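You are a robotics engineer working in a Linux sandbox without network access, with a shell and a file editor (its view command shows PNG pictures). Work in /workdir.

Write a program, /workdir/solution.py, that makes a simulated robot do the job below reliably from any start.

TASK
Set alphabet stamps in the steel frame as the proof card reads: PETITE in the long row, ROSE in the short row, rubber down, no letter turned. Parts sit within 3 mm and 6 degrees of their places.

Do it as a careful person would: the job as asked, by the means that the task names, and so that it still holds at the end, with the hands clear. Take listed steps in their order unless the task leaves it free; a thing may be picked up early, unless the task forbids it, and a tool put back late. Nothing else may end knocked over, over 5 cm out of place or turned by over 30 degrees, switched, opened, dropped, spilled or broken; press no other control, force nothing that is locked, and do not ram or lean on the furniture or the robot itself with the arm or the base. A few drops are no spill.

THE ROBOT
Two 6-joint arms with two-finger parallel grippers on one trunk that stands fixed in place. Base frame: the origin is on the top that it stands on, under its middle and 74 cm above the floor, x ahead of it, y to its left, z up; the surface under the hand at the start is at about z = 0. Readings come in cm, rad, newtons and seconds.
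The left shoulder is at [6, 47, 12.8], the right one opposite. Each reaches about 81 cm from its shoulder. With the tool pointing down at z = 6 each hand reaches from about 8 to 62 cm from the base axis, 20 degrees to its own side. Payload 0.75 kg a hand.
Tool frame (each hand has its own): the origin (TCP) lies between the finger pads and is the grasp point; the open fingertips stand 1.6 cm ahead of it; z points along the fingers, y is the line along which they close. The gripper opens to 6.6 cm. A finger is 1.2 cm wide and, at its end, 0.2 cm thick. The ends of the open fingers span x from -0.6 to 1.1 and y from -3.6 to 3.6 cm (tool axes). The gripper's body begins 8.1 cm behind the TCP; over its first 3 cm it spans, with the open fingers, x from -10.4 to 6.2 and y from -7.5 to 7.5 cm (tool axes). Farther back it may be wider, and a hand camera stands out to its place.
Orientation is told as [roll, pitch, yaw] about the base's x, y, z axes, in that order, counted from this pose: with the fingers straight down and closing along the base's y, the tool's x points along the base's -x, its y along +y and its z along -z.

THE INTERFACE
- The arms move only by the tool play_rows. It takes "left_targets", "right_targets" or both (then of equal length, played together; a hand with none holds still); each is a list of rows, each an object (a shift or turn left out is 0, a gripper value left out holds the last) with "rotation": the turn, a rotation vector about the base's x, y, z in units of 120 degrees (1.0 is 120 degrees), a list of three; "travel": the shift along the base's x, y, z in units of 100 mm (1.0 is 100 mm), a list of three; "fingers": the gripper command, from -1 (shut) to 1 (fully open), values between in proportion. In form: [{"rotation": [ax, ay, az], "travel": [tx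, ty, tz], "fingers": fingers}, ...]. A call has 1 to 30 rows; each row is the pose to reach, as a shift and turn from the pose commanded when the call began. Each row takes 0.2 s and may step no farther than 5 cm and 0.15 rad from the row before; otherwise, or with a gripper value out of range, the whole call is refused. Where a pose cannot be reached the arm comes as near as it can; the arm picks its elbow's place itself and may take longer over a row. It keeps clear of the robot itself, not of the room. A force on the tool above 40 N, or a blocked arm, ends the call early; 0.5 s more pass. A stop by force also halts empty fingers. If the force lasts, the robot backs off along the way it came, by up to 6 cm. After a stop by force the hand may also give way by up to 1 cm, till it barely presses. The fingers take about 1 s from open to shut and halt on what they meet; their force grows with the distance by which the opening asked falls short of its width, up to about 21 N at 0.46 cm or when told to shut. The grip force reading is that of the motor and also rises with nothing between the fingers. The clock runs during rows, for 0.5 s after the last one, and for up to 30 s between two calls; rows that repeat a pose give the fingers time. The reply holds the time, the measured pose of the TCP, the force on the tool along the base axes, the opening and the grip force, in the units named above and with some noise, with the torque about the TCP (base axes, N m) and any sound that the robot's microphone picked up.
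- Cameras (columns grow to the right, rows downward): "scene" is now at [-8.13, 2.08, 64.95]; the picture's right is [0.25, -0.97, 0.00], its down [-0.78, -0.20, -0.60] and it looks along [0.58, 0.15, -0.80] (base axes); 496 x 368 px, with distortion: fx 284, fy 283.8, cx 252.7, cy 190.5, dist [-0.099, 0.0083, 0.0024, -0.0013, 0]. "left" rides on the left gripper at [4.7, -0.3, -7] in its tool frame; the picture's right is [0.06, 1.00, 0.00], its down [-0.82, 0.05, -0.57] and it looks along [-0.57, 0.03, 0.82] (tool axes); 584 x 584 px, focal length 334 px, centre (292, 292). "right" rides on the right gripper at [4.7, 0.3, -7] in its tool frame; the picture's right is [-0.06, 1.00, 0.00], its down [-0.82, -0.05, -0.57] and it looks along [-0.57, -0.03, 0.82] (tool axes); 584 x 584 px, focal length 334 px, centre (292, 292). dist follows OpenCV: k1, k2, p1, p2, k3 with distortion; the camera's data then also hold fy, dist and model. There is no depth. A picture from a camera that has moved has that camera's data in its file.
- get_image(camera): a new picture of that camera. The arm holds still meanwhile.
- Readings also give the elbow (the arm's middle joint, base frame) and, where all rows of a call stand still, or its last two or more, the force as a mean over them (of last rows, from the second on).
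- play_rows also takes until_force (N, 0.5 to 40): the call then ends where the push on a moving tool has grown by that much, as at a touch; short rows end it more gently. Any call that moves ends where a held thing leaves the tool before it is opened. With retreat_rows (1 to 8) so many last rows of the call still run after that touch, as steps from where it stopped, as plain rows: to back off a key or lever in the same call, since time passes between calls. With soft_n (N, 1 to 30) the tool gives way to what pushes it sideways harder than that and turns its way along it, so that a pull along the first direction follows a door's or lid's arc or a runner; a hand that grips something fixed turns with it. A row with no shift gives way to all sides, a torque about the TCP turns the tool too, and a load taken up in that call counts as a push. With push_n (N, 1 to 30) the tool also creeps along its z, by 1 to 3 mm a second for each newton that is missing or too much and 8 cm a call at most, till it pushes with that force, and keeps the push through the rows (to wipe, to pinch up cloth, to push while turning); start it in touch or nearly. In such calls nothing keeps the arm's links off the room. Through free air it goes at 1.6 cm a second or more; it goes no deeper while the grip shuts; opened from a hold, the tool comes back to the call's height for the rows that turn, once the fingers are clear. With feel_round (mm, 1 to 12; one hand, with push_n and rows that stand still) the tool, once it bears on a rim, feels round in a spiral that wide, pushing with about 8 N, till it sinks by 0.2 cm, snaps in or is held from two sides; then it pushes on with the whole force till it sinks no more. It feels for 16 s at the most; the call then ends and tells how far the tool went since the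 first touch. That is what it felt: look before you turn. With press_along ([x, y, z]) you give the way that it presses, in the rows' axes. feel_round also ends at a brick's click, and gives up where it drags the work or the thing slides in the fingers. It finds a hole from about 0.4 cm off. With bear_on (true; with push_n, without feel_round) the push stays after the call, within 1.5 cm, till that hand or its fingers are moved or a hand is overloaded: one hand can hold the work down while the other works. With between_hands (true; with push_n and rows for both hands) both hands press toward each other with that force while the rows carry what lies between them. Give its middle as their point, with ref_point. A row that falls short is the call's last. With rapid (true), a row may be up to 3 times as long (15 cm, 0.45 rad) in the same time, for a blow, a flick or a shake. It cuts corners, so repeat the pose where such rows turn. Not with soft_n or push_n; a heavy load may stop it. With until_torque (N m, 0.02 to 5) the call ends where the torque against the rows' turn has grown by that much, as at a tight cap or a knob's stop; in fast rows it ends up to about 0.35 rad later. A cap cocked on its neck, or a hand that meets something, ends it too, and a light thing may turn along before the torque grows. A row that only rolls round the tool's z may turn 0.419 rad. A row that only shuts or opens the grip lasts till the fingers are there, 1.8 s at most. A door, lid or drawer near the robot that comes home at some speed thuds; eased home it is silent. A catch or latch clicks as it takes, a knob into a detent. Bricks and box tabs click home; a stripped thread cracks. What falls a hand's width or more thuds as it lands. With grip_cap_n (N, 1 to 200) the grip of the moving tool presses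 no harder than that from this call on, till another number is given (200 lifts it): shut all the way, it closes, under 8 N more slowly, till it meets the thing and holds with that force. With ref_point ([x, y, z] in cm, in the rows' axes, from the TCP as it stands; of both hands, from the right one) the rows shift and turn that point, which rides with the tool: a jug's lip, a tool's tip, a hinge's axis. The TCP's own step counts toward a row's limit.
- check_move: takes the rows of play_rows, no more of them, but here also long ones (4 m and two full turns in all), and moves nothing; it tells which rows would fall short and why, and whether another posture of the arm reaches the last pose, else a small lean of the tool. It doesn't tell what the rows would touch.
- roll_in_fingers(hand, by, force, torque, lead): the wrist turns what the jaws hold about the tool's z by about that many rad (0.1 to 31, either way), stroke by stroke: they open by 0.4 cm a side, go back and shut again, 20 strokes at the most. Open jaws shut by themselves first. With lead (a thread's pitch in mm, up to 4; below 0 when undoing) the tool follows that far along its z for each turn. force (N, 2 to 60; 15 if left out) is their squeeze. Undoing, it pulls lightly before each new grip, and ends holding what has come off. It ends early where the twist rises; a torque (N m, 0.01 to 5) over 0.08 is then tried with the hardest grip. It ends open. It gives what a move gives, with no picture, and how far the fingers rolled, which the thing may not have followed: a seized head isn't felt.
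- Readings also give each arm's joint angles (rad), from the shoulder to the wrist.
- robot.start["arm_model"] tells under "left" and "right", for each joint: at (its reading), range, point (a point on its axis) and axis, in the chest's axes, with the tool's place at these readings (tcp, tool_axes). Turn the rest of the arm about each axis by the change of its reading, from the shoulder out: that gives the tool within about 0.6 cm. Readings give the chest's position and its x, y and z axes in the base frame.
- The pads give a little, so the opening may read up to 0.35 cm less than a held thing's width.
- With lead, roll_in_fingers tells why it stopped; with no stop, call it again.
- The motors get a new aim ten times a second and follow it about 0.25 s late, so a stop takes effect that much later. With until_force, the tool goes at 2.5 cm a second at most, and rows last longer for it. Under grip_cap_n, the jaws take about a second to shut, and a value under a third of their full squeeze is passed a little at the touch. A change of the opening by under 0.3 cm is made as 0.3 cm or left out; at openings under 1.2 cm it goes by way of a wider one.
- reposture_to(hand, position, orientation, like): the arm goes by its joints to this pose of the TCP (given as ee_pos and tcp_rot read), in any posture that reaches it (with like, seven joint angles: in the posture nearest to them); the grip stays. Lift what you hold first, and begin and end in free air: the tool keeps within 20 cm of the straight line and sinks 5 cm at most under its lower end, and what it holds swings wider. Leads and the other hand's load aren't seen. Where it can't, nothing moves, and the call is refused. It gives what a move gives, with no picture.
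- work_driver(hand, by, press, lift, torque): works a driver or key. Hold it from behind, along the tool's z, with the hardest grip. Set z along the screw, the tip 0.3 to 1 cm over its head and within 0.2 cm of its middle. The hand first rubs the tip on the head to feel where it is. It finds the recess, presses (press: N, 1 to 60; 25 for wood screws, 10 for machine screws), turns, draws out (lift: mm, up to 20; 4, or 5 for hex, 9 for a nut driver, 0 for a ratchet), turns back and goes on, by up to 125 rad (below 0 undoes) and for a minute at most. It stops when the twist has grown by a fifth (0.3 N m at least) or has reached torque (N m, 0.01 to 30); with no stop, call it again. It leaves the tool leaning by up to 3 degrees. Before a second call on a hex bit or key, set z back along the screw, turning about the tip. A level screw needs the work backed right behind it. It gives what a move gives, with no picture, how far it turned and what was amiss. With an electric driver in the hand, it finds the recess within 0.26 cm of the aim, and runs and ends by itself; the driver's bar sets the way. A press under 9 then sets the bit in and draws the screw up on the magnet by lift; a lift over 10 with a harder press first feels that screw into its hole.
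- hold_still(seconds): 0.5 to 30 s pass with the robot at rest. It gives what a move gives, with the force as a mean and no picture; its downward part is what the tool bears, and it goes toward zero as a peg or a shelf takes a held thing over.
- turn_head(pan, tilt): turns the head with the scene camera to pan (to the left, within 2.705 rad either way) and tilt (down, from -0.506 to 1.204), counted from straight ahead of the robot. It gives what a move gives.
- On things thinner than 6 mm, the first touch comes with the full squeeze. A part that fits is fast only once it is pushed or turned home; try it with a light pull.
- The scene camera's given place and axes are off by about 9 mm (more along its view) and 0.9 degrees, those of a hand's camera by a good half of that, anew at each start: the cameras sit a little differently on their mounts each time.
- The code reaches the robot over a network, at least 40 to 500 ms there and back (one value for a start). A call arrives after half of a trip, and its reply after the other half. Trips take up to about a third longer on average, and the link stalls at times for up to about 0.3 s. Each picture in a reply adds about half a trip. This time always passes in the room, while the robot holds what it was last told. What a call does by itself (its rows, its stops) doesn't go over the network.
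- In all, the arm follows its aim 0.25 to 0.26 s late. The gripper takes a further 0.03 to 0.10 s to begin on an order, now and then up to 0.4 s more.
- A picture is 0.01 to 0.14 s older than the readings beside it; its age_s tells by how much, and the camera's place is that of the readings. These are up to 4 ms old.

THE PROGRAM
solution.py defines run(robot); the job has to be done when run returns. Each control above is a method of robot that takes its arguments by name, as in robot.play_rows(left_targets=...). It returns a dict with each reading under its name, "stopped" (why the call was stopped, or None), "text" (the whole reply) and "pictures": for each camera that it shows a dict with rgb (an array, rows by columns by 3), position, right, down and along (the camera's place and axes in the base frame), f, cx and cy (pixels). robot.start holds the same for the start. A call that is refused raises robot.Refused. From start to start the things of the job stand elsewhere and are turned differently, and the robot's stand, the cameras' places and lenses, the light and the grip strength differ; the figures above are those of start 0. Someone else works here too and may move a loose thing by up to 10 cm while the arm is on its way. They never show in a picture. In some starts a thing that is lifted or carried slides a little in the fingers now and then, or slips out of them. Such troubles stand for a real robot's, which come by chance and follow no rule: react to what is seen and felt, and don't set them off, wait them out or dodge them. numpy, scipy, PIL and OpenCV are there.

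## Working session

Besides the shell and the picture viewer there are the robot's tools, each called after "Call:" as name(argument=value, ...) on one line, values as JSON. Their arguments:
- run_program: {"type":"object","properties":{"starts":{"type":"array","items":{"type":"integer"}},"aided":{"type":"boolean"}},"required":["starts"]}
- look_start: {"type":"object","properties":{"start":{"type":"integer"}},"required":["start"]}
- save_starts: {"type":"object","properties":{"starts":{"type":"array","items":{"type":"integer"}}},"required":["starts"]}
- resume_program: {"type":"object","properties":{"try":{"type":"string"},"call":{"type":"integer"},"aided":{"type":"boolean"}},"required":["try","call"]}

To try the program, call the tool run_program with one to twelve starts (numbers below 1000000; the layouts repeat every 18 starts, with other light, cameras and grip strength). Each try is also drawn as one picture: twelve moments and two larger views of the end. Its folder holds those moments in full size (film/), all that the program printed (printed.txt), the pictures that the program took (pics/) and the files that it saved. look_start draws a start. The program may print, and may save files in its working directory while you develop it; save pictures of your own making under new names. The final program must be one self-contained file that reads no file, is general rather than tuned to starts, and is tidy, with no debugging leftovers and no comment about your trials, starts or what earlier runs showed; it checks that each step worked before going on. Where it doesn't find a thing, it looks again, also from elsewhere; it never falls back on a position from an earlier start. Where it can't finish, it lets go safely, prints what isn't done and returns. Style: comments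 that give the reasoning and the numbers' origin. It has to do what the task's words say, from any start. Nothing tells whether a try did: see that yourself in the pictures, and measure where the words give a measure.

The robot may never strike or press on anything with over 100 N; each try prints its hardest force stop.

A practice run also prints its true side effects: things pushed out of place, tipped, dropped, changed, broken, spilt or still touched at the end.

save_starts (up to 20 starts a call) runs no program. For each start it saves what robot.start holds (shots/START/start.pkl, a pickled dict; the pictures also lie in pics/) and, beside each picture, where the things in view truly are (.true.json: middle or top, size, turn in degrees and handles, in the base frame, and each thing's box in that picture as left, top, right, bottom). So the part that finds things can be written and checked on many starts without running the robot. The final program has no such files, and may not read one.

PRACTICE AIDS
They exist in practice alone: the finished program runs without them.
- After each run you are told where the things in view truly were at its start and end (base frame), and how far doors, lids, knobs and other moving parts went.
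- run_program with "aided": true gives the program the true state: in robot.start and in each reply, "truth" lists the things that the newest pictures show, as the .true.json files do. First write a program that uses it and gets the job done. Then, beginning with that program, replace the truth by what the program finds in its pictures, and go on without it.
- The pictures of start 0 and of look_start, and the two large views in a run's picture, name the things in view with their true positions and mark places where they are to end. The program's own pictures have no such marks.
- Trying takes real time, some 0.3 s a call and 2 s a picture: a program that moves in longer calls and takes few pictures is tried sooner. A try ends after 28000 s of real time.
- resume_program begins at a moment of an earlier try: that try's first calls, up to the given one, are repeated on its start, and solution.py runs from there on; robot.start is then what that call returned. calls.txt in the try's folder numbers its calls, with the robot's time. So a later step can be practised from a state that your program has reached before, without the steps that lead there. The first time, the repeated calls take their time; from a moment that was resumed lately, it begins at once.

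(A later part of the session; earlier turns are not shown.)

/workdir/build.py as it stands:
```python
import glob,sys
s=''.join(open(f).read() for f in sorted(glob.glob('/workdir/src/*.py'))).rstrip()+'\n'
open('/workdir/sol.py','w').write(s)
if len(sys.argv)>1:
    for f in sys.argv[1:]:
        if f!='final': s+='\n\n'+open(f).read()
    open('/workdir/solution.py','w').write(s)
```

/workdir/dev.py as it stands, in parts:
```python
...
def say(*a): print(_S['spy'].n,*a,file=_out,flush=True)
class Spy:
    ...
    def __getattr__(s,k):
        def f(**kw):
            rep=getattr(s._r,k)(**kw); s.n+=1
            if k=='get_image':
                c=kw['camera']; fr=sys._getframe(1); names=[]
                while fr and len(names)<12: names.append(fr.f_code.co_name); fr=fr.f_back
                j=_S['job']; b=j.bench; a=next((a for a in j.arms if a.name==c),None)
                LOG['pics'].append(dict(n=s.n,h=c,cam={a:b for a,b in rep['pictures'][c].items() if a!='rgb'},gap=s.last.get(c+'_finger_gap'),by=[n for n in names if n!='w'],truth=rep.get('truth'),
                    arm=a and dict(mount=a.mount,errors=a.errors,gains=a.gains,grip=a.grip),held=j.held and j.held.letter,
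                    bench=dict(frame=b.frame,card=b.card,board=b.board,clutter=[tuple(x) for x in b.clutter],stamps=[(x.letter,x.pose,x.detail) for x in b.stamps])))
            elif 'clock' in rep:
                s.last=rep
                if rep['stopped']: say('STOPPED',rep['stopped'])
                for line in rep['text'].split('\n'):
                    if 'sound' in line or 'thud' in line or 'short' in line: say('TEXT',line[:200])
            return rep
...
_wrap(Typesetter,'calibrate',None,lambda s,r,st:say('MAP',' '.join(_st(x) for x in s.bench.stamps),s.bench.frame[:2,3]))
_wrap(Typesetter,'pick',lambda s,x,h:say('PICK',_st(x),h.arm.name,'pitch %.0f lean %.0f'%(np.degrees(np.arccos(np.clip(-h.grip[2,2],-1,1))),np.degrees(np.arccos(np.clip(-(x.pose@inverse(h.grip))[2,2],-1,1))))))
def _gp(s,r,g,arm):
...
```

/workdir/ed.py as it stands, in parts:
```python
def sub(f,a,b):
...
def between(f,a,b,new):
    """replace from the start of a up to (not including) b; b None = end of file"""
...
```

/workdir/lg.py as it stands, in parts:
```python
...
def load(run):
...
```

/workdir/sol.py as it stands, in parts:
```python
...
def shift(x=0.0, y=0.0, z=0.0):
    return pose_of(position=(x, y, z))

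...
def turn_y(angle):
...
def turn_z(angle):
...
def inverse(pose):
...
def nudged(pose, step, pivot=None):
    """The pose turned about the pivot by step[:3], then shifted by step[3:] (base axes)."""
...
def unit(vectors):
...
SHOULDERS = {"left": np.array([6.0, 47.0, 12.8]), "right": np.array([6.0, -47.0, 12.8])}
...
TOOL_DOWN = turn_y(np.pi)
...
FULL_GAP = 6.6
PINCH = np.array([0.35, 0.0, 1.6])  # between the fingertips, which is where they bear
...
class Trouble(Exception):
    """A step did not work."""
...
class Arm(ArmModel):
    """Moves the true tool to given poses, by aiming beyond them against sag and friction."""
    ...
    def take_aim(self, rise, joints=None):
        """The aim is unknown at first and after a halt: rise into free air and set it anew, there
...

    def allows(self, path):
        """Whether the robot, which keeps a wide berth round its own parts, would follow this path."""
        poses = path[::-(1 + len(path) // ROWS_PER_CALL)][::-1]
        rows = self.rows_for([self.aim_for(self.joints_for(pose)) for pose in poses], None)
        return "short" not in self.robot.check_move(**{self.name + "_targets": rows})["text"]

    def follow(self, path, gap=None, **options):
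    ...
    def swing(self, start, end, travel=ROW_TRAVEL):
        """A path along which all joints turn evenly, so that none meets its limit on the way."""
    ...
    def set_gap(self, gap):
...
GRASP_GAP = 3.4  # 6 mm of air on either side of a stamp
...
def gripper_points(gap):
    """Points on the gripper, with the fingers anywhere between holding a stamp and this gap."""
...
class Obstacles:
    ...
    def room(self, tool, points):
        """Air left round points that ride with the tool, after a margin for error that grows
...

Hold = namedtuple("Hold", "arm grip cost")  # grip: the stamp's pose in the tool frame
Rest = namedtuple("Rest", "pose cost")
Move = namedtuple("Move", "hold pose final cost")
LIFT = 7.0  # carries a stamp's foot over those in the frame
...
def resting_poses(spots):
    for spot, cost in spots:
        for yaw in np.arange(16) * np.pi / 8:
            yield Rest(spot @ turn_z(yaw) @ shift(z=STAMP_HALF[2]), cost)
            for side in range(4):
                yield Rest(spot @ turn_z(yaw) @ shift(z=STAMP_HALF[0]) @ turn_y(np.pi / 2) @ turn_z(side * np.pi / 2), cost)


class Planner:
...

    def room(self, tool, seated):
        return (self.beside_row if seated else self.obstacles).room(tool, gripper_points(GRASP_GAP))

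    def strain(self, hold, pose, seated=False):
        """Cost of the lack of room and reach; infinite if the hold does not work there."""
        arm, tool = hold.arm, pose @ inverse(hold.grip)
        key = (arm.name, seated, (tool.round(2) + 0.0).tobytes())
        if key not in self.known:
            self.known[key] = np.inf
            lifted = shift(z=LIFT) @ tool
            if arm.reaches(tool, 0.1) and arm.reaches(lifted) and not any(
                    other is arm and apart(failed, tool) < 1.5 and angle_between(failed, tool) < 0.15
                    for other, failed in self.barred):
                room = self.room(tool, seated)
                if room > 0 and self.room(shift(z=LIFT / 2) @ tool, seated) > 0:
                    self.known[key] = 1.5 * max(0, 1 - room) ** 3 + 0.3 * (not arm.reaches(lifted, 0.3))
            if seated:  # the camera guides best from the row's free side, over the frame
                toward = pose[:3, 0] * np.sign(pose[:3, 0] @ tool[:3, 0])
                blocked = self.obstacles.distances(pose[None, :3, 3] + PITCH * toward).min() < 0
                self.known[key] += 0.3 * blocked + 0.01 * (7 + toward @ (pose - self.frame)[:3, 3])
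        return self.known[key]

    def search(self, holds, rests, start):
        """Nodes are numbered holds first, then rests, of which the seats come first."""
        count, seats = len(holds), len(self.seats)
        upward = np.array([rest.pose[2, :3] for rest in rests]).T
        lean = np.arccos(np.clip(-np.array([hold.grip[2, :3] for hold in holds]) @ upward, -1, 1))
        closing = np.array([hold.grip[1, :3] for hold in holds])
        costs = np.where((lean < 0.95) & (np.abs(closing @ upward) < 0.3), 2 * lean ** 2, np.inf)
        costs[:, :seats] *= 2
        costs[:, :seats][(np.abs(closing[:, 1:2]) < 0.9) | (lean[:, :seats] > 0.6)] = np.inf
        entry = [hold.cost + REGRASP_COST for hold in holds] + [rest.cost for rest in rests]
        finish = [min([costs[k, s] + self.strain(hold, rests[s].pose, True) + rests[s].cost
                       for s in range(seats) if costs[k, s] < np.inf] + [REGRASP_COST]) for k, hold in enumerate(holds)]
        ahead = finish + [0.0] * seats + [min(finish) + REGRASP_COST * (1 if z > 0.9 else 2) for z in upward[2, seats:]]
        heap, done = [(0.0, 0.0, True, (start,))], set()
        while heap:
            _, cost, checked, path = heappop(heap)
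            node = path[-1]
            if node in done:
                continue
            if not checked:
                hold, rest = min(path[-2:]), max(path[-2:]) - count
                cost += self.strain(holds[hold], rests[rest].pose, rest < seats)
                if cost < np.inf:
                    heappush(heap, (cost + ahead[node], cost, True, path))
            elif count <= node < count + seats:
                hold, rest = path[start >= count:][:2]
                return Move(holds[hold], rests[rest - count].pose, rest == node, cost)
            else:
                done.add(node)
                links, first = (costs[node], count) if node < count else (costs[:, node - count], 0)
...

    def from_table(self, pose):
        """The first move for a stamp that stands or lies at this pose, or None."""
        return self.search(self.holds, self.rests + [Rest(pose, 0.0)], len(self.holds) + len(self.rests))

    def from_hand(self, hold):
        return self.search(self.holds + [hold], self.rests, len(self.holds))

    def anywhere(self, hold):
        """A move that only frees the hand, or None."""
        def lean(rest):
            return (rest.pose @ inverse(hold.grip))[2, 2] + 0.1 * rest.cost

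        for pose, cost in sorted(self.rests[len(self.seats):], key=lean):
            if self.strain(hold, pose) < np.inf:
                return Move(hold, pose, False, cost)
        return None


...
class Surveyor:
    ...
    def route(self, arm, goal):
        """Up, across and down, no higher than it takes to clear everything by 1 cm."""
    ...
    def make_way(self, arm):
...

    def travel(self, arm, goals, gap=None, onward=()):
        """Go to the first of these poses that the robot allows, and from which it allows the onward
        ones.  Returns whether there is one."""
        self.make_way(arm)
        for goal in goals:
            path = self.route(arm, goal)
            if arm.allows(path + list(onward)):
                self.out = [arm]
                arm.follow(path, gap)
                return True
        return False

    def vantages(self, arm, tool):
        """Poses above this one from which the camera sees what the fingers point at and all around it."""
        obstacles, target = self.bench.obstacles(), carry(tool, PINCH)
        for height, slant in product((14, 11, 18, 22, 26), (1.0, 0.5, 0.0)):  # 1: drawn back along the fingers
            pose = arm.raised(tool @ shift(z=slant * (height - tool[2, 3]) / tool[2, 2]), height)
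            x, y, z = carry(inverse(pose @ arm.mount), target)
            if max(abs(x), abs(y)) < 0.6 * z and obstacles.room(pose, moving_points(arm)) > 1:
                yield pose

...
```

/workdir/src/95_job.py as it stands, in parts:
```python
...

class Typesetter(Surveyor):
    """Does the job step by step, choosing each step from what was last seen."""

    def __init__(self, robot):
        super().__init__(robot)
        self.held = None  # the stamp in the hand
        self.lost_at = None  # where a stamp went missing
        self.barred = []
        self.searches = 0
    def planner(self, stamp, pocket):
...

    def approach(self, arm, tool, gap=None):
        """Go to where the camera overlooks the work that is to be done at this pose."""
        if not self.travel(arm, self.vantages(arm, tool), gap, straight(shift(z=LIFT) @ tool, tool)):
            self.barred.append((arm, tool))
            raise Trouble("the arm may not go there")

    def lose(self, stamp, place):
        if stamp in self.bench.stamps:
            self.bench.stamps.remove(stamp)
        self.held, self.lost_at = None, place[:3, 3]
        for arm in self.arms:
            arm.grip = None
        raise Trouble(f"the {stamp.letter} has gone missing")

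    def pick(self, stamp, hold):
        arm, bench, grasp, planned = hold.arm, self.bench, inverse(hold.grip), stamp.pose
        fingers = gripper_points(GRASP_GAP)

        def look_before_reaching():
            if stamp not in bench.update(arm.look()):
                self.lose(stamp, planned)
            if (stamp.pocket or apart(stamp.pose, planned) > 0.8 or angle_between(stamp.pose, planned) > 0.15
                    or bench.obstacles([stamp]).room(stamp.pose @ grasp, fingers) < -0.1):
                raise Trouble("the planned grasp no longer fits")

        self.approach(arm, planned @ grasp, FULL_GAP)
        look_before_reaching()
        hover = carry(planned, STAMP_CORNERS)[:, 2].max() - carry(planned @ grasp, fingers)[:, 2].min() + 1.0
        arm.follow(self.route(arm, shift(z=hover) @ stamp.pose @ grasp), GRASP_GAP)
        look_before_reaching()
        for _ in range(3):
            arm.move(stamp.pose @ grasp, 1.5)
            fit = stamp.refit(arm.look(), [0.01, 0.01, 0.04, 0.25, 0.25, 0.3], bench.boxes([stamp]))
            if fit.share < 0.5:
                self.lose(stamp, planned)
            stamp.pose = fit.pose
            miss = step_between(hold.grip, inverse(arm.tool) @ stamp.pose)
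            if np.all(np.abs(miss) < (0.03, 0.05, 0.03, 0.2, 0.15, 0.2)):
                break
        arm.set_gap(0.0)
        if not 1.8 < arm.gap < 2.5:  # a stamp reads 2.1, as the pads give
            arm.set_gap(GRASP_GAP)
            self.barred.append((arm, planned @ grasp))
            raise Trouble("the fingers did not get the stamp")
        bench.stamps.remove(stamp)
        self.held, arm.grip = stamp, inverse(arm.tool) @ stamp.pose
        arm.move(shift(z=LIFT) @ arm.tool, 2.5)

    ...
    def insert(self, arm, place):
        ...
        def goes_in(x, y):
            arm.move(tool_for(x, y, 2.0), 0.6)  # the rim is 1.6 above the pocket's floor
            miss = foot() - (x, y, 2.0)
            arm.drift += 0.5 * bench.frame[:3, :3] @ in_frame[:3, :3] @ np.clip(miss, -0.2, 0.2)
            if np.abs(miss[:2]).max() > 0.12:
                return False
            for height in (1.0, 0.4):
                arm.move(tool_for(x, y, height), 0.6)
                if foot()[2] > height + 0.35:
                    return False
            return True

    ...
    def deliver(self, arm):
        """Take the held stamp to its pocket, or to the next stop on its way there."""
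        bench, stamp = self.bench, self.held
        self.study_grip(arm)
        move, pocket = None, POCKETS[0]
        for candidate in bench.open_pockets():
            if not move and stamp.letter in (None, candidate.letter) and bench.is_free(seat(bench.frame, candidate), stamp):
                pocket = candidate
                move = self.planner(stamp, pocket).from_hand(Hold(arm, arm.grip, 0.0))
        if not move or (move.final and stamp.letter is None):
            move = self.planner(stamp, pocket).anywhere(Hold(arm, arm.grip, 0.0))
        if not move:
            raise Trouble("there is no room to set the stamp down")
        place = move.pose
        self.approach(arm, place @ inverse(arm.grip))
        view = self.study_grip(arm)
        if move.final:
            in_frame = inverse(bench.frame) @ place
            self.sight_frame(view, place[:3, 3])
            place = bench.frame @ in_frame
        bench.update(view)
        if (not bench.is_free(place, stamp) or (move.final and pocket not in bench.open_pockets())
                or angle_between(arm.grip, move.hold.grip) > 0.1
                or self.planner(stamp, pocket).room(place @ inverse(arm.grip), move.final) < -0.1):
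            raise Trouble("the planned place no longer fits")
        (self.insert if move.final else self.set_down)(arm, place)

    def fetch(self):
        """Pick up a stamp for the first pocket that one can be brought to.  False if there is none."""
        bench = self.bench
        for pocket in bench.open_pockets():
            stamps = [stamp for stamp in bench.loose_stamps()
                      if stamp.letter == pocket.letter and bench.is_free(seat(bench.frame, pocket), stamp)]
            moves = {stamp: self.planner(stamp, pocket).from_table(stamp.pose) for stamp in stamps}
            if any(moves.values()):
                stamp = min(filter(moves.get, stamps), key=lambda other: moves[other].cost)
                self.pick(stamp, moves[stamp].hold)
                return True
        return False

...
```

View /workdir/runs/013_start12/film.png

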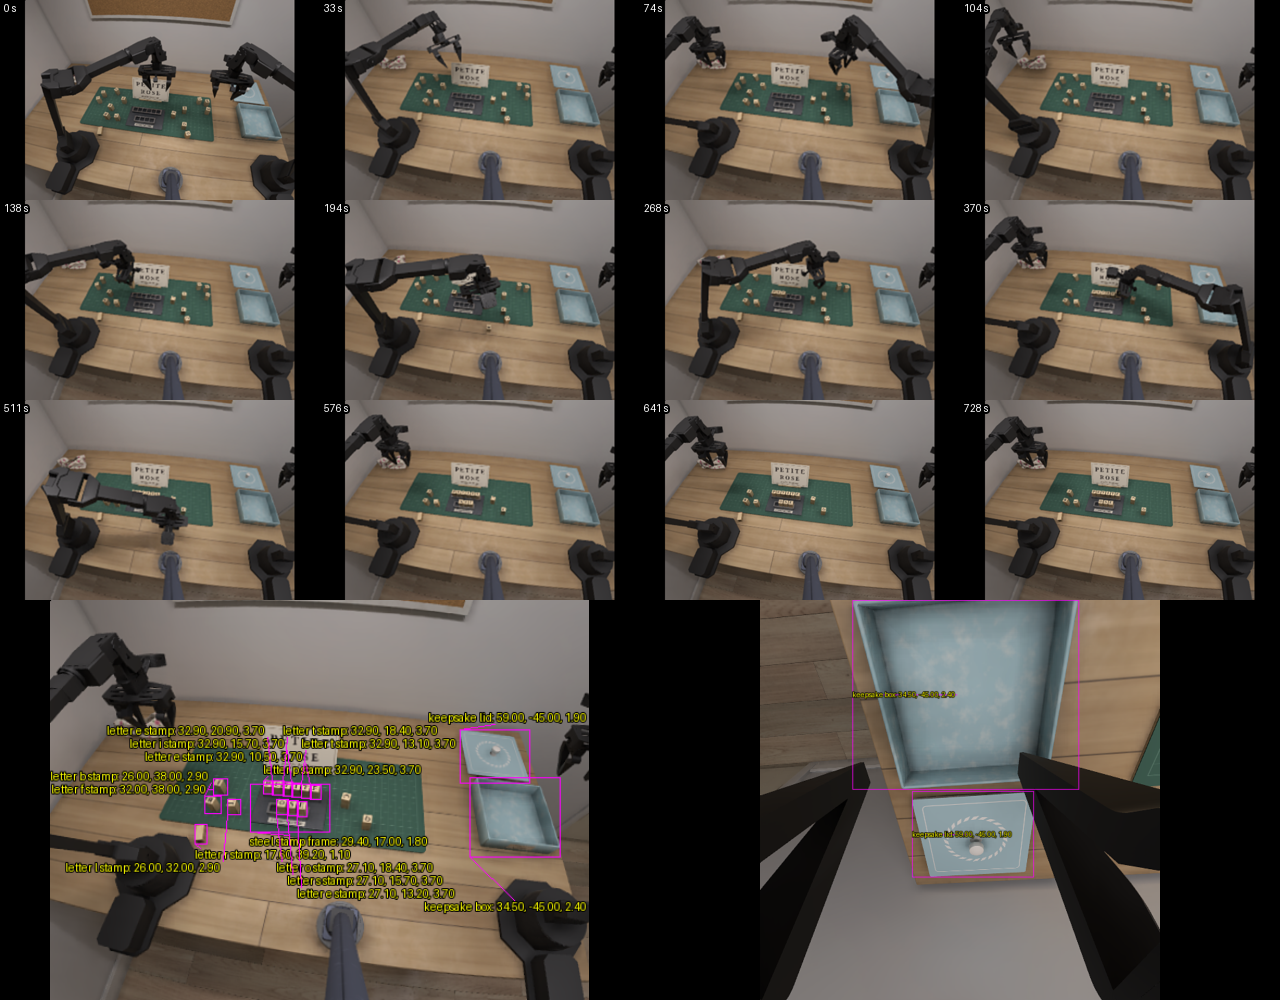

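```bash
cd /workdir && cat > probe.py <<'E'
def run(robot):
    out=open('log.txt','w')
    arm=Arm(robot,'left'); arm.take_aim(4)
    arm.follow(arm.swing(arm.tool,shift(33,47,24)@TOOL_DOWN))
    sh=SHOULDERS['left']
    def rmin(R,az):
        lo,hi=7.,22.
        def ok(r):
            t=shift(sh[0]+r*np.cos(az),sh[1]+r*np.sin(az),1.1)@turn_z(az)@R@shift(*-PINCH)
            return arm.allows(arm.swing(arm.tool,shift(6*np.cos(az),6*np.sin(az),12)@t)[::4]+[shift(z=5)@t,t])
        if not ok(hi): return 99
        for _ in range(5):
            m=(lo+hi)/2
            if ok(m): hi=m
            else: lo=m
        return round(hi,1)
    for gap in (6.6,3.4):
        arm.set_gap(gap)
        for lean in (0,15,30):
            print(gap,lean,[(s,rmin(turn_y(np.radians(lean))@TOOL_DOWN@turn_z(np.radians(s)),-0.65)) for s in (0,15,30,45,60,90,120,135,150,165)],file=out,flush=True)
E
python3 build.py probe.py
```

```text
(no output)
```

Call:
run_program(starts=[12], aided=true)

```text
start 12: the program ran to its end; ended at 79 s after 365 calls; force stops 0; side effects: none; picture: runs/014_start12/film.png
truly, at the start (base frame, cm): steel stamp frame middle [29.4, 17.0, 1.8], turned -90.0 degrees; letter p stamp middle [38.0, 32.0, 2.9], turned 90.0 degrees; letter e stamp middle [42.9, -16.5, 2.9], turned -79.0 degrees; letter t stamp middle [36.2, 47.5, 2.9], turned 24.0 degrees; letter i stamp middle [35.9, -3.7, 2.9], turned 96.0 degrees; letter t stamp middle [41.2, 46.3, 2.9], turned 107.0 degrees; letter e stamp middle [37.2, -16.7, 2.9], turned -8.0 degrees; letter r stamp middle [17.6, 39.2, 1.1], turned -76.0 degrees; letter o stamp middle [21.2, -6.0, 2.9], turned 109.0 degrees; letter s stamp middle [44.3, 38.7, 2.9], turned -30.0 degrees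; letter e stamp middle [43.8, -12.1, 2.9], turned 13.0 degrees; letter c stamp middle [32.0, 2.0, 2.9], turned 170.0 degrees; green craft board middle [35.0, 17.0, 0.3], turned -90.0 degrees; proof card middle [45.1, 17.0, 6.8], turned -90.0 degrees; letter q stamp middle [26.0, -4.0, 2.9], turned 89.0 degrees; letter l stamp middle [26.0, 32.0, 2.9], turned 7.0 degrees
truly, at the end (base frame, cm): steel stamp frame middle [29.4, 17.0, 1.8], turned -90.0 degrees; letter p stamp middle [38.0, 32.0, 2.9], turned 90.0 degrees; letter e stamp middle [42.9, -16.5, 2.9], turned -79.0 degrees; letter t stamp middle [36.2, 47.5, 2.9], turned 24.0 degrees; letter i stamp middle [35.9, -3.7, 2.9], turned 96.0 degrees; letter t stamp middle [41.2, 46.3, 2.9], turned 107.0 degrees; letter e stamp middle [37.2, -16.7, 2.9], turned -8.0 degrees; letter r stamp middle [17.6, 39.2, 1.1], turned -76.0 degrees; letter o stamp middle [21.2, -6.0, 2.9], turned 109.0 degrees; letter s stamp middle [44.3, 38.7, 2.9], turned -30.0 degrees; letter e stamp middle [43.8, -12.1, 2.9], turned 13.0 degrees; letter f stamp middle [32.0, 38.0, 2.9], turned 84.0 degrees; letter b stamp middle [26.0, 38.0, 2.9], turned 81.0 degrees; letter q stamp middle [26.0, -4.0, 2.9], turned 89.0 degrees; letter l stamp middle [26.0, 32.0, 2.9], turned 7.0 degrees; letter c stamp middle [32.0, 2.0, 2.9], turned 170.0 degrees
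```

```bash
cd /workdir && cat runs/014_start12/log.txt; export OMP_NUM_THREADS=1; python3 - <<'E'
import lg
from sol import *
for r in ('013_start7','013_start12'):
    e=lg.load(r)['pics'][-1]
    for l,p,d in e['bench']['stamps']:
        if abs(p[2,2])<.5:
            v=p[:2,3]-[6,47]; print(l,p[:3,3],'r',np.hypot(*v),'az',np.degrees(np.arctan2(v[1],v[0])),'rubber dir',np.degrees(np.arctan2(-p[1,2],-p[0,2])))
E
```

```text
6.6 0 [(0, 13.1), (15, 14.0), (30, 15.4), (45, 16.8), (60, 17.8), (90, 17.3), (120, 18.2), (135, 17.8), (150, 16.4), (165, 15.0)]
6.6 15 [(0, 11.7), (15, 12.2), (30, 13.6), (45, 15.0), (60, 15.9), (90, 15.9), (120, 16.4), (135, 15.4), (150, 14.5), (165, 13.1)]
6.6 30 [(0, 11.2), (15, 12.2), (30, 13.1), (45, 14.0), (60, 14.5), (90, 15.0), (120, 14.5), (135, 14.0), (150, 13.1), (165, 12.2)]
3.4 0 [(0, 13.6), (15, 14.5), (30, 15.4), (45, 16.4), (60, 16.8), (90, 15.9), (120, 16.8), (135, 16.8), (150, 16.4), (165, 15.0)]
3.4 15 [(0, 12.2), (15, 12.6), (30, 13.6), (45, 14.0), (60, 14.5), (90, 14.5), (120, 15.0), (135, 15.0), (150, 14.0), (165, 13.1)]
3.4 30 [(0, 12.2), (15, 12.2), (30, 12.6), (45, 13.1), (60, 13.6), (90, 13.6), (120, 13.6), (135, 13.1), (150, 13.1), (165, 12.6)]
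T [16.93860231 36.41945722  1.00911497] r 15.218439670764994 az -44.046736915499736 rubber dir 25.356081098353304
R [17.90819056 38.99705876  1.04652812] r 14.347545813549186 az -33.90321272642345 rubber dir 13.990897955250519
```

```bash
cd /workdir
python3 - <<'E'
from ed import *
sub('70','''    def allows(self, path):''','''    def allows(self, path, gap=None):''')
sub('70','''for pose in poses], None)''','''for pose in poses], gap)''')
between('90','    def travel(','    def vantages','''    def travel(self, arm, goals, gap=None):
        """Go to the first of these poses that the robot allows.  Returns whether there is one."""
        self.make_way(arm)
        for goal in goals:
            path = self.route(arm, goal)
            if arm.allows(path, gap):
                self.out = [arm]
                arm.follow(path, gap)
                return True
        return False

''')
sub('85','''Hold = namedtuple("Hold", "arm grip cost")  # grip: the stamp's pose in the tool frame
Rest = namedtuple("Rest", "pose cost")
''','''# grip: the stamp's pose in the tool frame; gap: how far the fingers are open as they come down
Hold = namedtuple("Hold", "arm grip cost gap", defaults=[0.0, GRASP_GAP])
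Rest = namedtuple("Rest", "pose cost gap", defaults=[0.0, GRASP_GAP])
''')
sub('85','for spot, cost in spots:','for spot, cost, _ in spots:')
sub('85','''    def room(self, tool, seated):
        return (self.beside_row if seated else self.obstacles).room(tool, gripper_points(GRASP_GAP))

    def strain(self, hold, pose, seated=False):''','''    def room(self, tool, seated, gap=GRASP_GAP):
        return (self.beside_row if seated else self.obstacles).room(tool, gripper_points(gap))

    def strain(self, hold, rest, seated=False):''')
sub('85','''        arm, tool = hold.arm, pose @ inverse(hold.grip)
        key = (arm.name, seated, (tool''','''        arm, pose, tool = hold.arm, rest.pose, rest.pose @ inverse(hold.grip)
        key = (arm.name, seated, rest.gap, (tool''')
sub('85','''self.room(tool, seated)
                if room > 0 and self.room(shift(z=LIFT / 2) @ tool, seated) > 0:''','''self.room(tool, seated, rest.gap)
                if room > 0 and self.room(shift(z=LIFT / 2) @ tool, seated, rest.gap) > 0:''')
sub('85','self.strain(hold, rests[s].pose, True)','self.strain(hold, rests[s], True)')
sub('85','rests[rest].pose, rest < seats','rests[rest], rest < seats')
between('85','    def from_table','    def from_hand','''    def from_table(self, pose):
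        """The first move for a stamp that stands or lies at this pose, or None.  Where the fingers
        cannot get square to a lying stamp, they come down askew, and turn it as they shut."""
        for skew in (0.0, 0.3, -0.3, 0.52, -0.52, 0.73, -0.73) if abs(pose[2, 2]) < 0.7 else (0.0,):
            start = Rest(nudged(pose, [0, 0, skew, 0, 0, 0]), gap=GRASP_GAP + 3.2 * abs(skew))
            holds = [hold for hold in self.holds if not (skew and hold.cost)]
            move = self.search(holds, self.rests + [start], len(holds) + len(self.rests))
            if move:
                hold = Hold(move.hold.arm, move.hold.grip @ inverse(start.pose) @ pose, gap=start.gap)
                return move._replace(hold=hold, cost=move.cost + abs(skew))
        return None

''')
sub('85','''        for pose, cost in sorted(self.rests[len(self.seats):], key=lean):
            if self.strain(hold, pose) < np.inf:
                return Move(hold, pose, False, cost)''','''        for rest in sorted(self.rests[len(self.seats):], key=lean):
            if self.strain(hold, rest) < np.inf:
                return Move(hold, rest.pose, False, rest.cost)''')
between('95','    def approach','    def lose','''    def approach(self, arm, tool, gap):
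        """Go to where the camera overlooks the work that is to be done at this pose.
        Returns whether the robot allows both; if not, the pose is not planned again."""
        self.make_way(arm)
        if (arm.allows(self.route(arm, tool), gap)
                and self.travel(arm, self.vantages(arm, tool), None if self.held else FULL_GAP)):
            return True
        self.barred.append((arm, tool))
        return False

''')
sub('95','fingers = gripper_points(GRASP_GAP)','fingers = gripper_points(hold.gap)')
sub('95','''        self.approach(arm, planned @ grasp, FULL_GAP)
''','')
sub('95','@ stamp.pose @ grasp), GRASP_GAP)','@ stamp.pose @ grasp), hold.gap)')
sub('95','''            arm.set_gap(GRASP_GAP)
            self.barred''','''            arm.set_gap(hold.gap)
            self.barred''')
sub('95','self.held, arm.grip = stamp, inverse(arm.tool) @ stamp.pose','self.held, arm.grip = stamp, squared(inverse(arm.tool) @ stamp.pose)')
sub('95','''class Typesetter''','''def squared(grip):
    """How shutting fingers leave a stamp: midway between them, two sides flat against the pads."""
    sides = np.r_[grip[:3, :2].T, -grip[:3, :2].T]
    side = sides[np.argmax(sides[:, 1])]
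    grip = nudged(grip, np.r_[unit(np.cross(side, [0, 1, 0])) * np.arccos(min(1.0, side[1])), 0, 0, 0], PINCH)
    return shift(y=-grip[1, 3]) @ grip


class Typesetter''')
sub('95','''        self.approach(arm, place @ inverse(arm.grip))
''','''        if not self.approach(arm, place @ inverse(arm.grip), GRASP_GAP):
            raise Trouble("the arm may not go there")
''')
between('95','''            moves = {stamp''','        return False','''            while stamps:
                moves = {stamp: self.planner(stamp, pocket).from_table(stamp.pose) for stamp in stamps}
                stamps = sorted(filter(moves.get, stamps), key=lambda stamp: moves[stamp].cost)
                for stamp in stamps[:1]:
                    hold = moves[stamp].hold
                    if self.approach(hold.arm, stamp.pose @ inverse(hold.grip), hold.gap):
                        self.pick(stamp, hold)
                        return True
''')
sub('dev.py',"""            elif 'clock' in rep:""","""            elif k=='check_move':
                if 'short' in rep['text']: say('  CHECK',rep['text'][:400].replace('\\n',' | '))
            elif 'clock' in rep:""")
sub('dev.py',"""h.arm.name,'pitch""","""h.arm.name,'gap %.1f'%h.gap,'pitch""")
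E
sed -i 's/Hold(arm, arm.grip, 0.0)/Hold(arm, arm.grip)/' src/95_job.py; python3 build.py dev.py
```

```text
(no output)
```

Call:
run_program(starts=[7,12,13,16], aided=true)

```text
start 7: the program ran to its end; ended at 505 s after 495 calls; force stops 0; side effects: none; picture: runs/015_start7/film.png
truly, at the start (base frame, cm): steel stamp frame middle [29.4, 17.0, 1.8], turned -90.0 degrees; letter p stamp middle [36.4, 38.6, 2.9], turned 176.0 degrees; letter e stamp middle [46.3, -7.1, 2.9], turned 133.0 degrees; letter t stamp middle [17.7, 36.4, 1.1], turned 115.0 degrees; letter i stamp middle [38.7, -0.5, 2.9], turned 15.0 degrees; letter t stamp middle [36.5, 43.4, 2.9], turned 91.0 degrees; letter e stamp middle [31.5, -12.2, 2.9], turned 124.0 degrees; letter r stamp middle [28.3, 48.9, 2.9], turned 118.0 degrees; letter o stamp middle [16.5, -7.7, 2.3], turned -132.0 degrees; letter s stamp middle [46.7, 35.8, 2.9], turned -126.0 degrees; letter e stamp middle [34.2, -7.8, 2.9], turned -180.0 degrees; green craft board middle [35.0, 17.0, 0.3], turned -90.0 degrees; letter c stamp middle [32.0, 2.0, 2.9], turned 170.0 degrees; proof card middle [45.1, 17.0, 6.8], turned -90.0 degrees; letter q stamp middle [26.0, -4.0, 2.9], turned 89.0 degrees; letter l stamp middle [26.0, 32.0, 2.9], turned 7.0 degrees
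truly, at the end (base frame, cm): steel stamp frame middle [29.4, 17.0, 1.8], turned -90.0 degrees; letter p stamp middle [32.9, 23.5, 3.7], turned -90.0 degrees; letter e stamp middle [27.1, 13.1, 3.7], turned -90.0 degrees; letter t stamp middle [32.9, 13.1, 3.7], turned -90.0 degrees; letter i stamp middle [32.9, 15.7, 3.7], turned 90.0 degrees; letter t stamp middle [32.9, 18.3, 3.7], turned -90.0 degrees; letter e stamp middle [32.9, 10.5, 3.7], turned -90.0 degrees; letter r stamp middle [27.1, 20.9, 3.7], turned -90.0 degrees; letter o stamp middle [27.1, 18.3, 3.7], turned -90.0 degrees; letter s stamp middle [27.1, 15.7, 3.7], turned -90.0 degrees; letter e stamp middle [32.9, 20.9, 3.7], turned -90.0 degrees; letter f stamp middle [32.0, 38.0, 2.9], turned 84.0 degrees; keepsake box middle [34.5, -45.0, 2.4], turned -90.0 degrees; letter b stamp middle [26.0, 38.0, 2.9], turned 81.0 degrees; letter l stamp middle [26.0, 32.0, 2.9], turned 7.0 degrees; keepsake lid middle [59.0, -45.0, 1.9], turned -90.0 degrees
Done.

start 12: the program ran to its end; ended at 981 s after 849 calls; force stops 0; side effects: none; picture: runs/015_start12/film.png
truly, at the start (base frame, cm): steel stamp frame middle [29.4, 17.0, 1.8], turned -90.0 degrees; letter p stamp middle [38.0, 32.0, 2.9], turned 90.0 degrees; letter e stamp middle [42.9, -16.5, 2.9], turned -79.0 degrees; letter t stamp middle [36.2, 47.5, 2.9], turned 24.0 degrees; letter i stamp middle [35.9, -3.7, 2.9], turned 96.0 degrees; letter t stamp middle [41.2, 46.3, 2.9], turned 107.0 degrees; letter e stamp middle [37.2, -16.7, 2.9], turned -8.0 degrees; letter r stamp middle [17.6, 39.2, 1.1], turned -76.0 degrees; letter o stamp middle [21.2, -6.0, 2.9], turned 109.0 degrees; letter s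 stamp middle [44.3, 38.7, 2.9], turned -30.0 degrees; letter e stamp middle [43.8, -12.1, 2.9], turned 13.0 degrees; letter c stamp middle [32.0, 2.0, 2.9], turned 170.0 degrees; green craft board middle [35.0, 17.0, 0.3], turned -90.0 degrees; proof card middle [45.1, 17.0, 6.8], turned -90.0 degrees; letter q stamp middle [26.0, -4.0, 2.9], turned 89.0 degrees; letter l stamp middle [26.0, 32.0, 2.9], turned 7.0 degrees
truly, at the end (base frame, cm): steel stamp frame middle [29.4, 17.0, 1.8], turned -90.0 degrees; letter p stamp middle [32.9, 23.5, 3.7], turned -90.0 degrees; letter e stamp middle [32.9, 10.5, 3.7], turned -90.0 degrees; letter t stamp middle [32.9, 13.1, 3.7], turned -90.0 degrees; letter i stamp middle [32.9, 15.7, 3.7], turned -90.0 degrees; letter t stamp middle [32.9, 18.3, 3.7], turned -90.0 degrees; letter e stamp middle [32.9, 20.9, 3.7], turned -90.0 degrees; letter r stamp middle [17.6, 39.2, 1.1], turned -76.0 degrees; letter o stamp middle [21.2, -6.0, 2.9], turned 109.0 degrees; letter s stamp middle [44.3, 38.7, 2.9], turned -30.0 degrees; letter e stamp middle [43.8, -12.1, 2.9], turned 13.0 degrees; letter f stamp middle [32.0, 38.0, 2.9], turned 84.0 degrees; keepsake box middle [34.5, -45.0, 2.4], turned -90.0 degrees; letter b stamp middle [26.0, 38.0, 2.9], turned 81.0 degrees; letter l stamp middle [26.0, 32.0, 2.9], turned 7.0 degrees; keepsake lid middle [59.0, -45.0, 1.9], turned -90.0 degrees
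Not done: ['R', 'O', 'S', 'E']

start 13: the program ran to its end; ended at 525 s after 527 calls; force stops 0; side effects: none; picture: runs/015_start13/film.png
truly, at the start (base frame, cm): steel stamp frame middle [28.5, 4.3, 1.8], turned -4.0 degrees; letter p stamp middle [46.3, 27.2, 2.9], turned -1.0 degrees; letter e stamp middle [46.6, -24.9, 2.9], turned 80.0 degrees; letter t stamp middle [44.7, 32.2, 2.9], turned 57.0 degrees; letter i stamp middle [43.6, -9.1, 2.9], turned -116.0 degrees; letter t stamp middle [31.2, 41.5, 2.9], turned 7.0 degrees; letter e stamp middle [30.9, -12.2, 2.9], turned -90.0 degrees; letter r stamp middle [14.1, 31.0, 2.3], turned 27.0 degrees; letter o stamp middle [24.7, -26.1, 2.9], turned 8.0 degrees; letter s stamp middle [42.7, 25.1, 2.9], turned 78.0 degrees; letter e stamp middle [38.1, -15.0, 2.9], turned 99.0 degrees; napkin middle [54.9, 68.5, 2.5], its own corners [[57.9, 77.7, 0.2], [52.7, 71.9, 1.0], [56.8, 56.8, 0.0], [61.9, 59.4, 4.8]], 18% lying open; letter q stamp middle [26.0, -14.0, 2.9], turned 89.0 degrees; letter c stamp middle [32.0, -8.0, 2.9], turned 170.0 degrees; letter f stamp middle [32.0, 28.0, 2.9], turned 84.0 degrees; letter b stamp middle [26.0, 28.0, 2.9], turned 81.0 degrees
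truly, at the end (base frame, cm): steel stamp frame middle [28.5, 4.3, 1.8], turned -4.0 degrees; letter p stamp middle [22.2, 8.3, 3.7], turned -4.0 degrees; letter e stamp middle [32.2, 1.8, 3.7], turned -4.0 degrees; letter t stamp middle [27.4, 7.9, 3.7], turned -4.0 degrees; letter i stamp middle [30.0, 7.7, 3.7], turned -4.0 degrees; letter t stamp middle [32.6, 7.5, 3.7], turned -4.0 degrees; letter e stamp middle [35.2, 7.3, 3.7], turned -4.0 degrees; letter r stamp middle [24.5, 2.3, 3.7], turned -4.0 degrees; letter o stamp middle [27.0, 2.1, 3.7], turned -3.0 degrees; letter s stamp middle [29.6, 2.0, 3.7], turned -4.0 degrees; letter e stamp middle [24.8, 8.1, 3.7], turned -4.0 degrees; keepsake box middle [34.5, -55.0, 2.4], turned -90.0 degrees; letter f stamp middle [32.0, 28.0, 2.9], turned 84.0 degrees; letter b stamp middle [26.0, 28.0, 2.9], turned 81.0 degrees; letter l stamp middle [26.0, 22.0, 2.9], turned 7.0 degrees; keepsake lid middle [59.0, -55.0, 1.9], turned -90.0 degrees
Done.

start 16: the program ran to its end; ended at 726 s after 563 calls; force stops 0; side effects: none; picture: runs/015_start16/film.png
truly, at the start (base frame, cm): steel stamp frame middle [29.4, 7.0, 1.8], turned -90.0 degrees; letter p stamp middle [40.4, 24.2, 2.9], turned 107.0 degrees; letter e stamp middle [33.9, 19.9, 2.9], turned 126.0 degrees; letter t stamp middle [42.8, 32.5, 2.9], turned -123.0 degrees; letter i stamp middle [36.8, -11.2, 2.9], turned 35.0 degrees; letter t stamp middle [16.6, 23.2, 1.1], turned 93.0 degrees; letter e stamp middle [34.0, -25.8, 2.9], turned 40.0 degrees; letter r stamp middle [16.9, 37.1, 2.3], turned 59.0 degrees; letter o stamp middle [22.6, -21.6, 2.9], turned 36.0 degrees; letter s stamp middle [38.0, 28.0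, 2.9], turned -90.0 degrees; letter e stamp middle [44.4, -22.3, 2.9], turned -69.0 degrees; letter q stamp middle [26.0, -14.0, 2.9], turned 89.0 degrees; letter c stamp middle [32.0, -8.0, 2.9], turned 170.0 degrees; green craft board middle [35.0, 7.0, 0.3], turned -90.0 degrees; letter l stamp middle [26.0, 22.0, 2.9], turned 7.0 degrees; proof card middle [45.1, 7.0, 6.8], turned -90.0 degrees
truly, at the end (base frame, cm): steel stamp frame middle [29.4, 7.0, 1.8], turned -90.0 degrees; letter p stamp middle [32.9, 13.5, 3.7], turned -90.0 degrees; letter e stamp middle [32.9, 10.9, 3.7], turned -90.0 degrees; letter t stamp middle [32.9, 8.3, 3.7], turned -90.0 degrees; letter i stamp middle [32.9, 5.7, 3.7], turned 90.0 degrees; letter t stamp middle [32.9, 3.1, 3.7], turned -90.0 degrees; letter e stamp middle [27.1, 3.1, 3.7], turned -90.0 degrees; letter r stamp middle [27.1, 10.9, 3.7], turned -90.0 degrees; letter o stamp middle [27.1, 8.3, 3.7], turned -90.0 degrees; letter s stamp middle [27.1, 5.7, 3.7], turned -90.0 degrees; letter e stamp middle [32.9, 0.5, 3.7], turned -89.0 degrees; keepsake box middle [34.5, -55.0, 2.4], turned -90.0 degrees; letter f stamp middle [32.0, 28.0, 2.9], turned 84.0 degrees; letter b stamp middle [26.0, 28.0, 2.9], turned 81.0 degrees; letter l stamp middle [26.0, 22.0, 2.9], turned 7.0 degrees; keepsake lid middle [59.0, -55.0, 1.9], turned -90.0 degrees
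Done.
```

```bash
cd /workdir && wc -l src/*.py && ls && ls runs | tail -20
```

```text
   23 src/10_head.py
   84 src/20_things.py
  119 src/30_poses.py
  276 src/40_edges.py
   82 src/45_scene.py
  212 src/50_detect.py
  173 src/60_arm.py
  151 src/70_motion.py
   74 src/75_room.py
  118 src/80_bench.py
  151 src/85_plan.py
  212 src/90_survey.py
  280 src/95_job.py
 1955 total
build.py
cal.pkl
collect.py
data.py
dev.py
ed.py
ef.py
ev.sh
fits.pkl
glyphs.txt
kin.py
letters.pkl
lg.py
m.py
mont.py
pics
poses.pkl
probe.py
runs
sh.py
shots
sol.py
solution.py
src
start0
t1.py
t10.py
t11.py
t12.py
t13.py
t14.py
t15.py
t16.py
t17.py
t18.py
t2.py
t20.py
t21.py
t22.py
t3.py
t4.py
t5.py
t6.py
t7.py
t8.py
t9.py
tab.py
v
010_start10
010_start12
010_start3
010_start5
010_start6
011_start2
011_start9
012_start0
012_start2
012_start3
012_start7
013_start0
013_start12
013_start3
013_start7
014_start12
015_start12
015_start13
015_start16
015_start7
```

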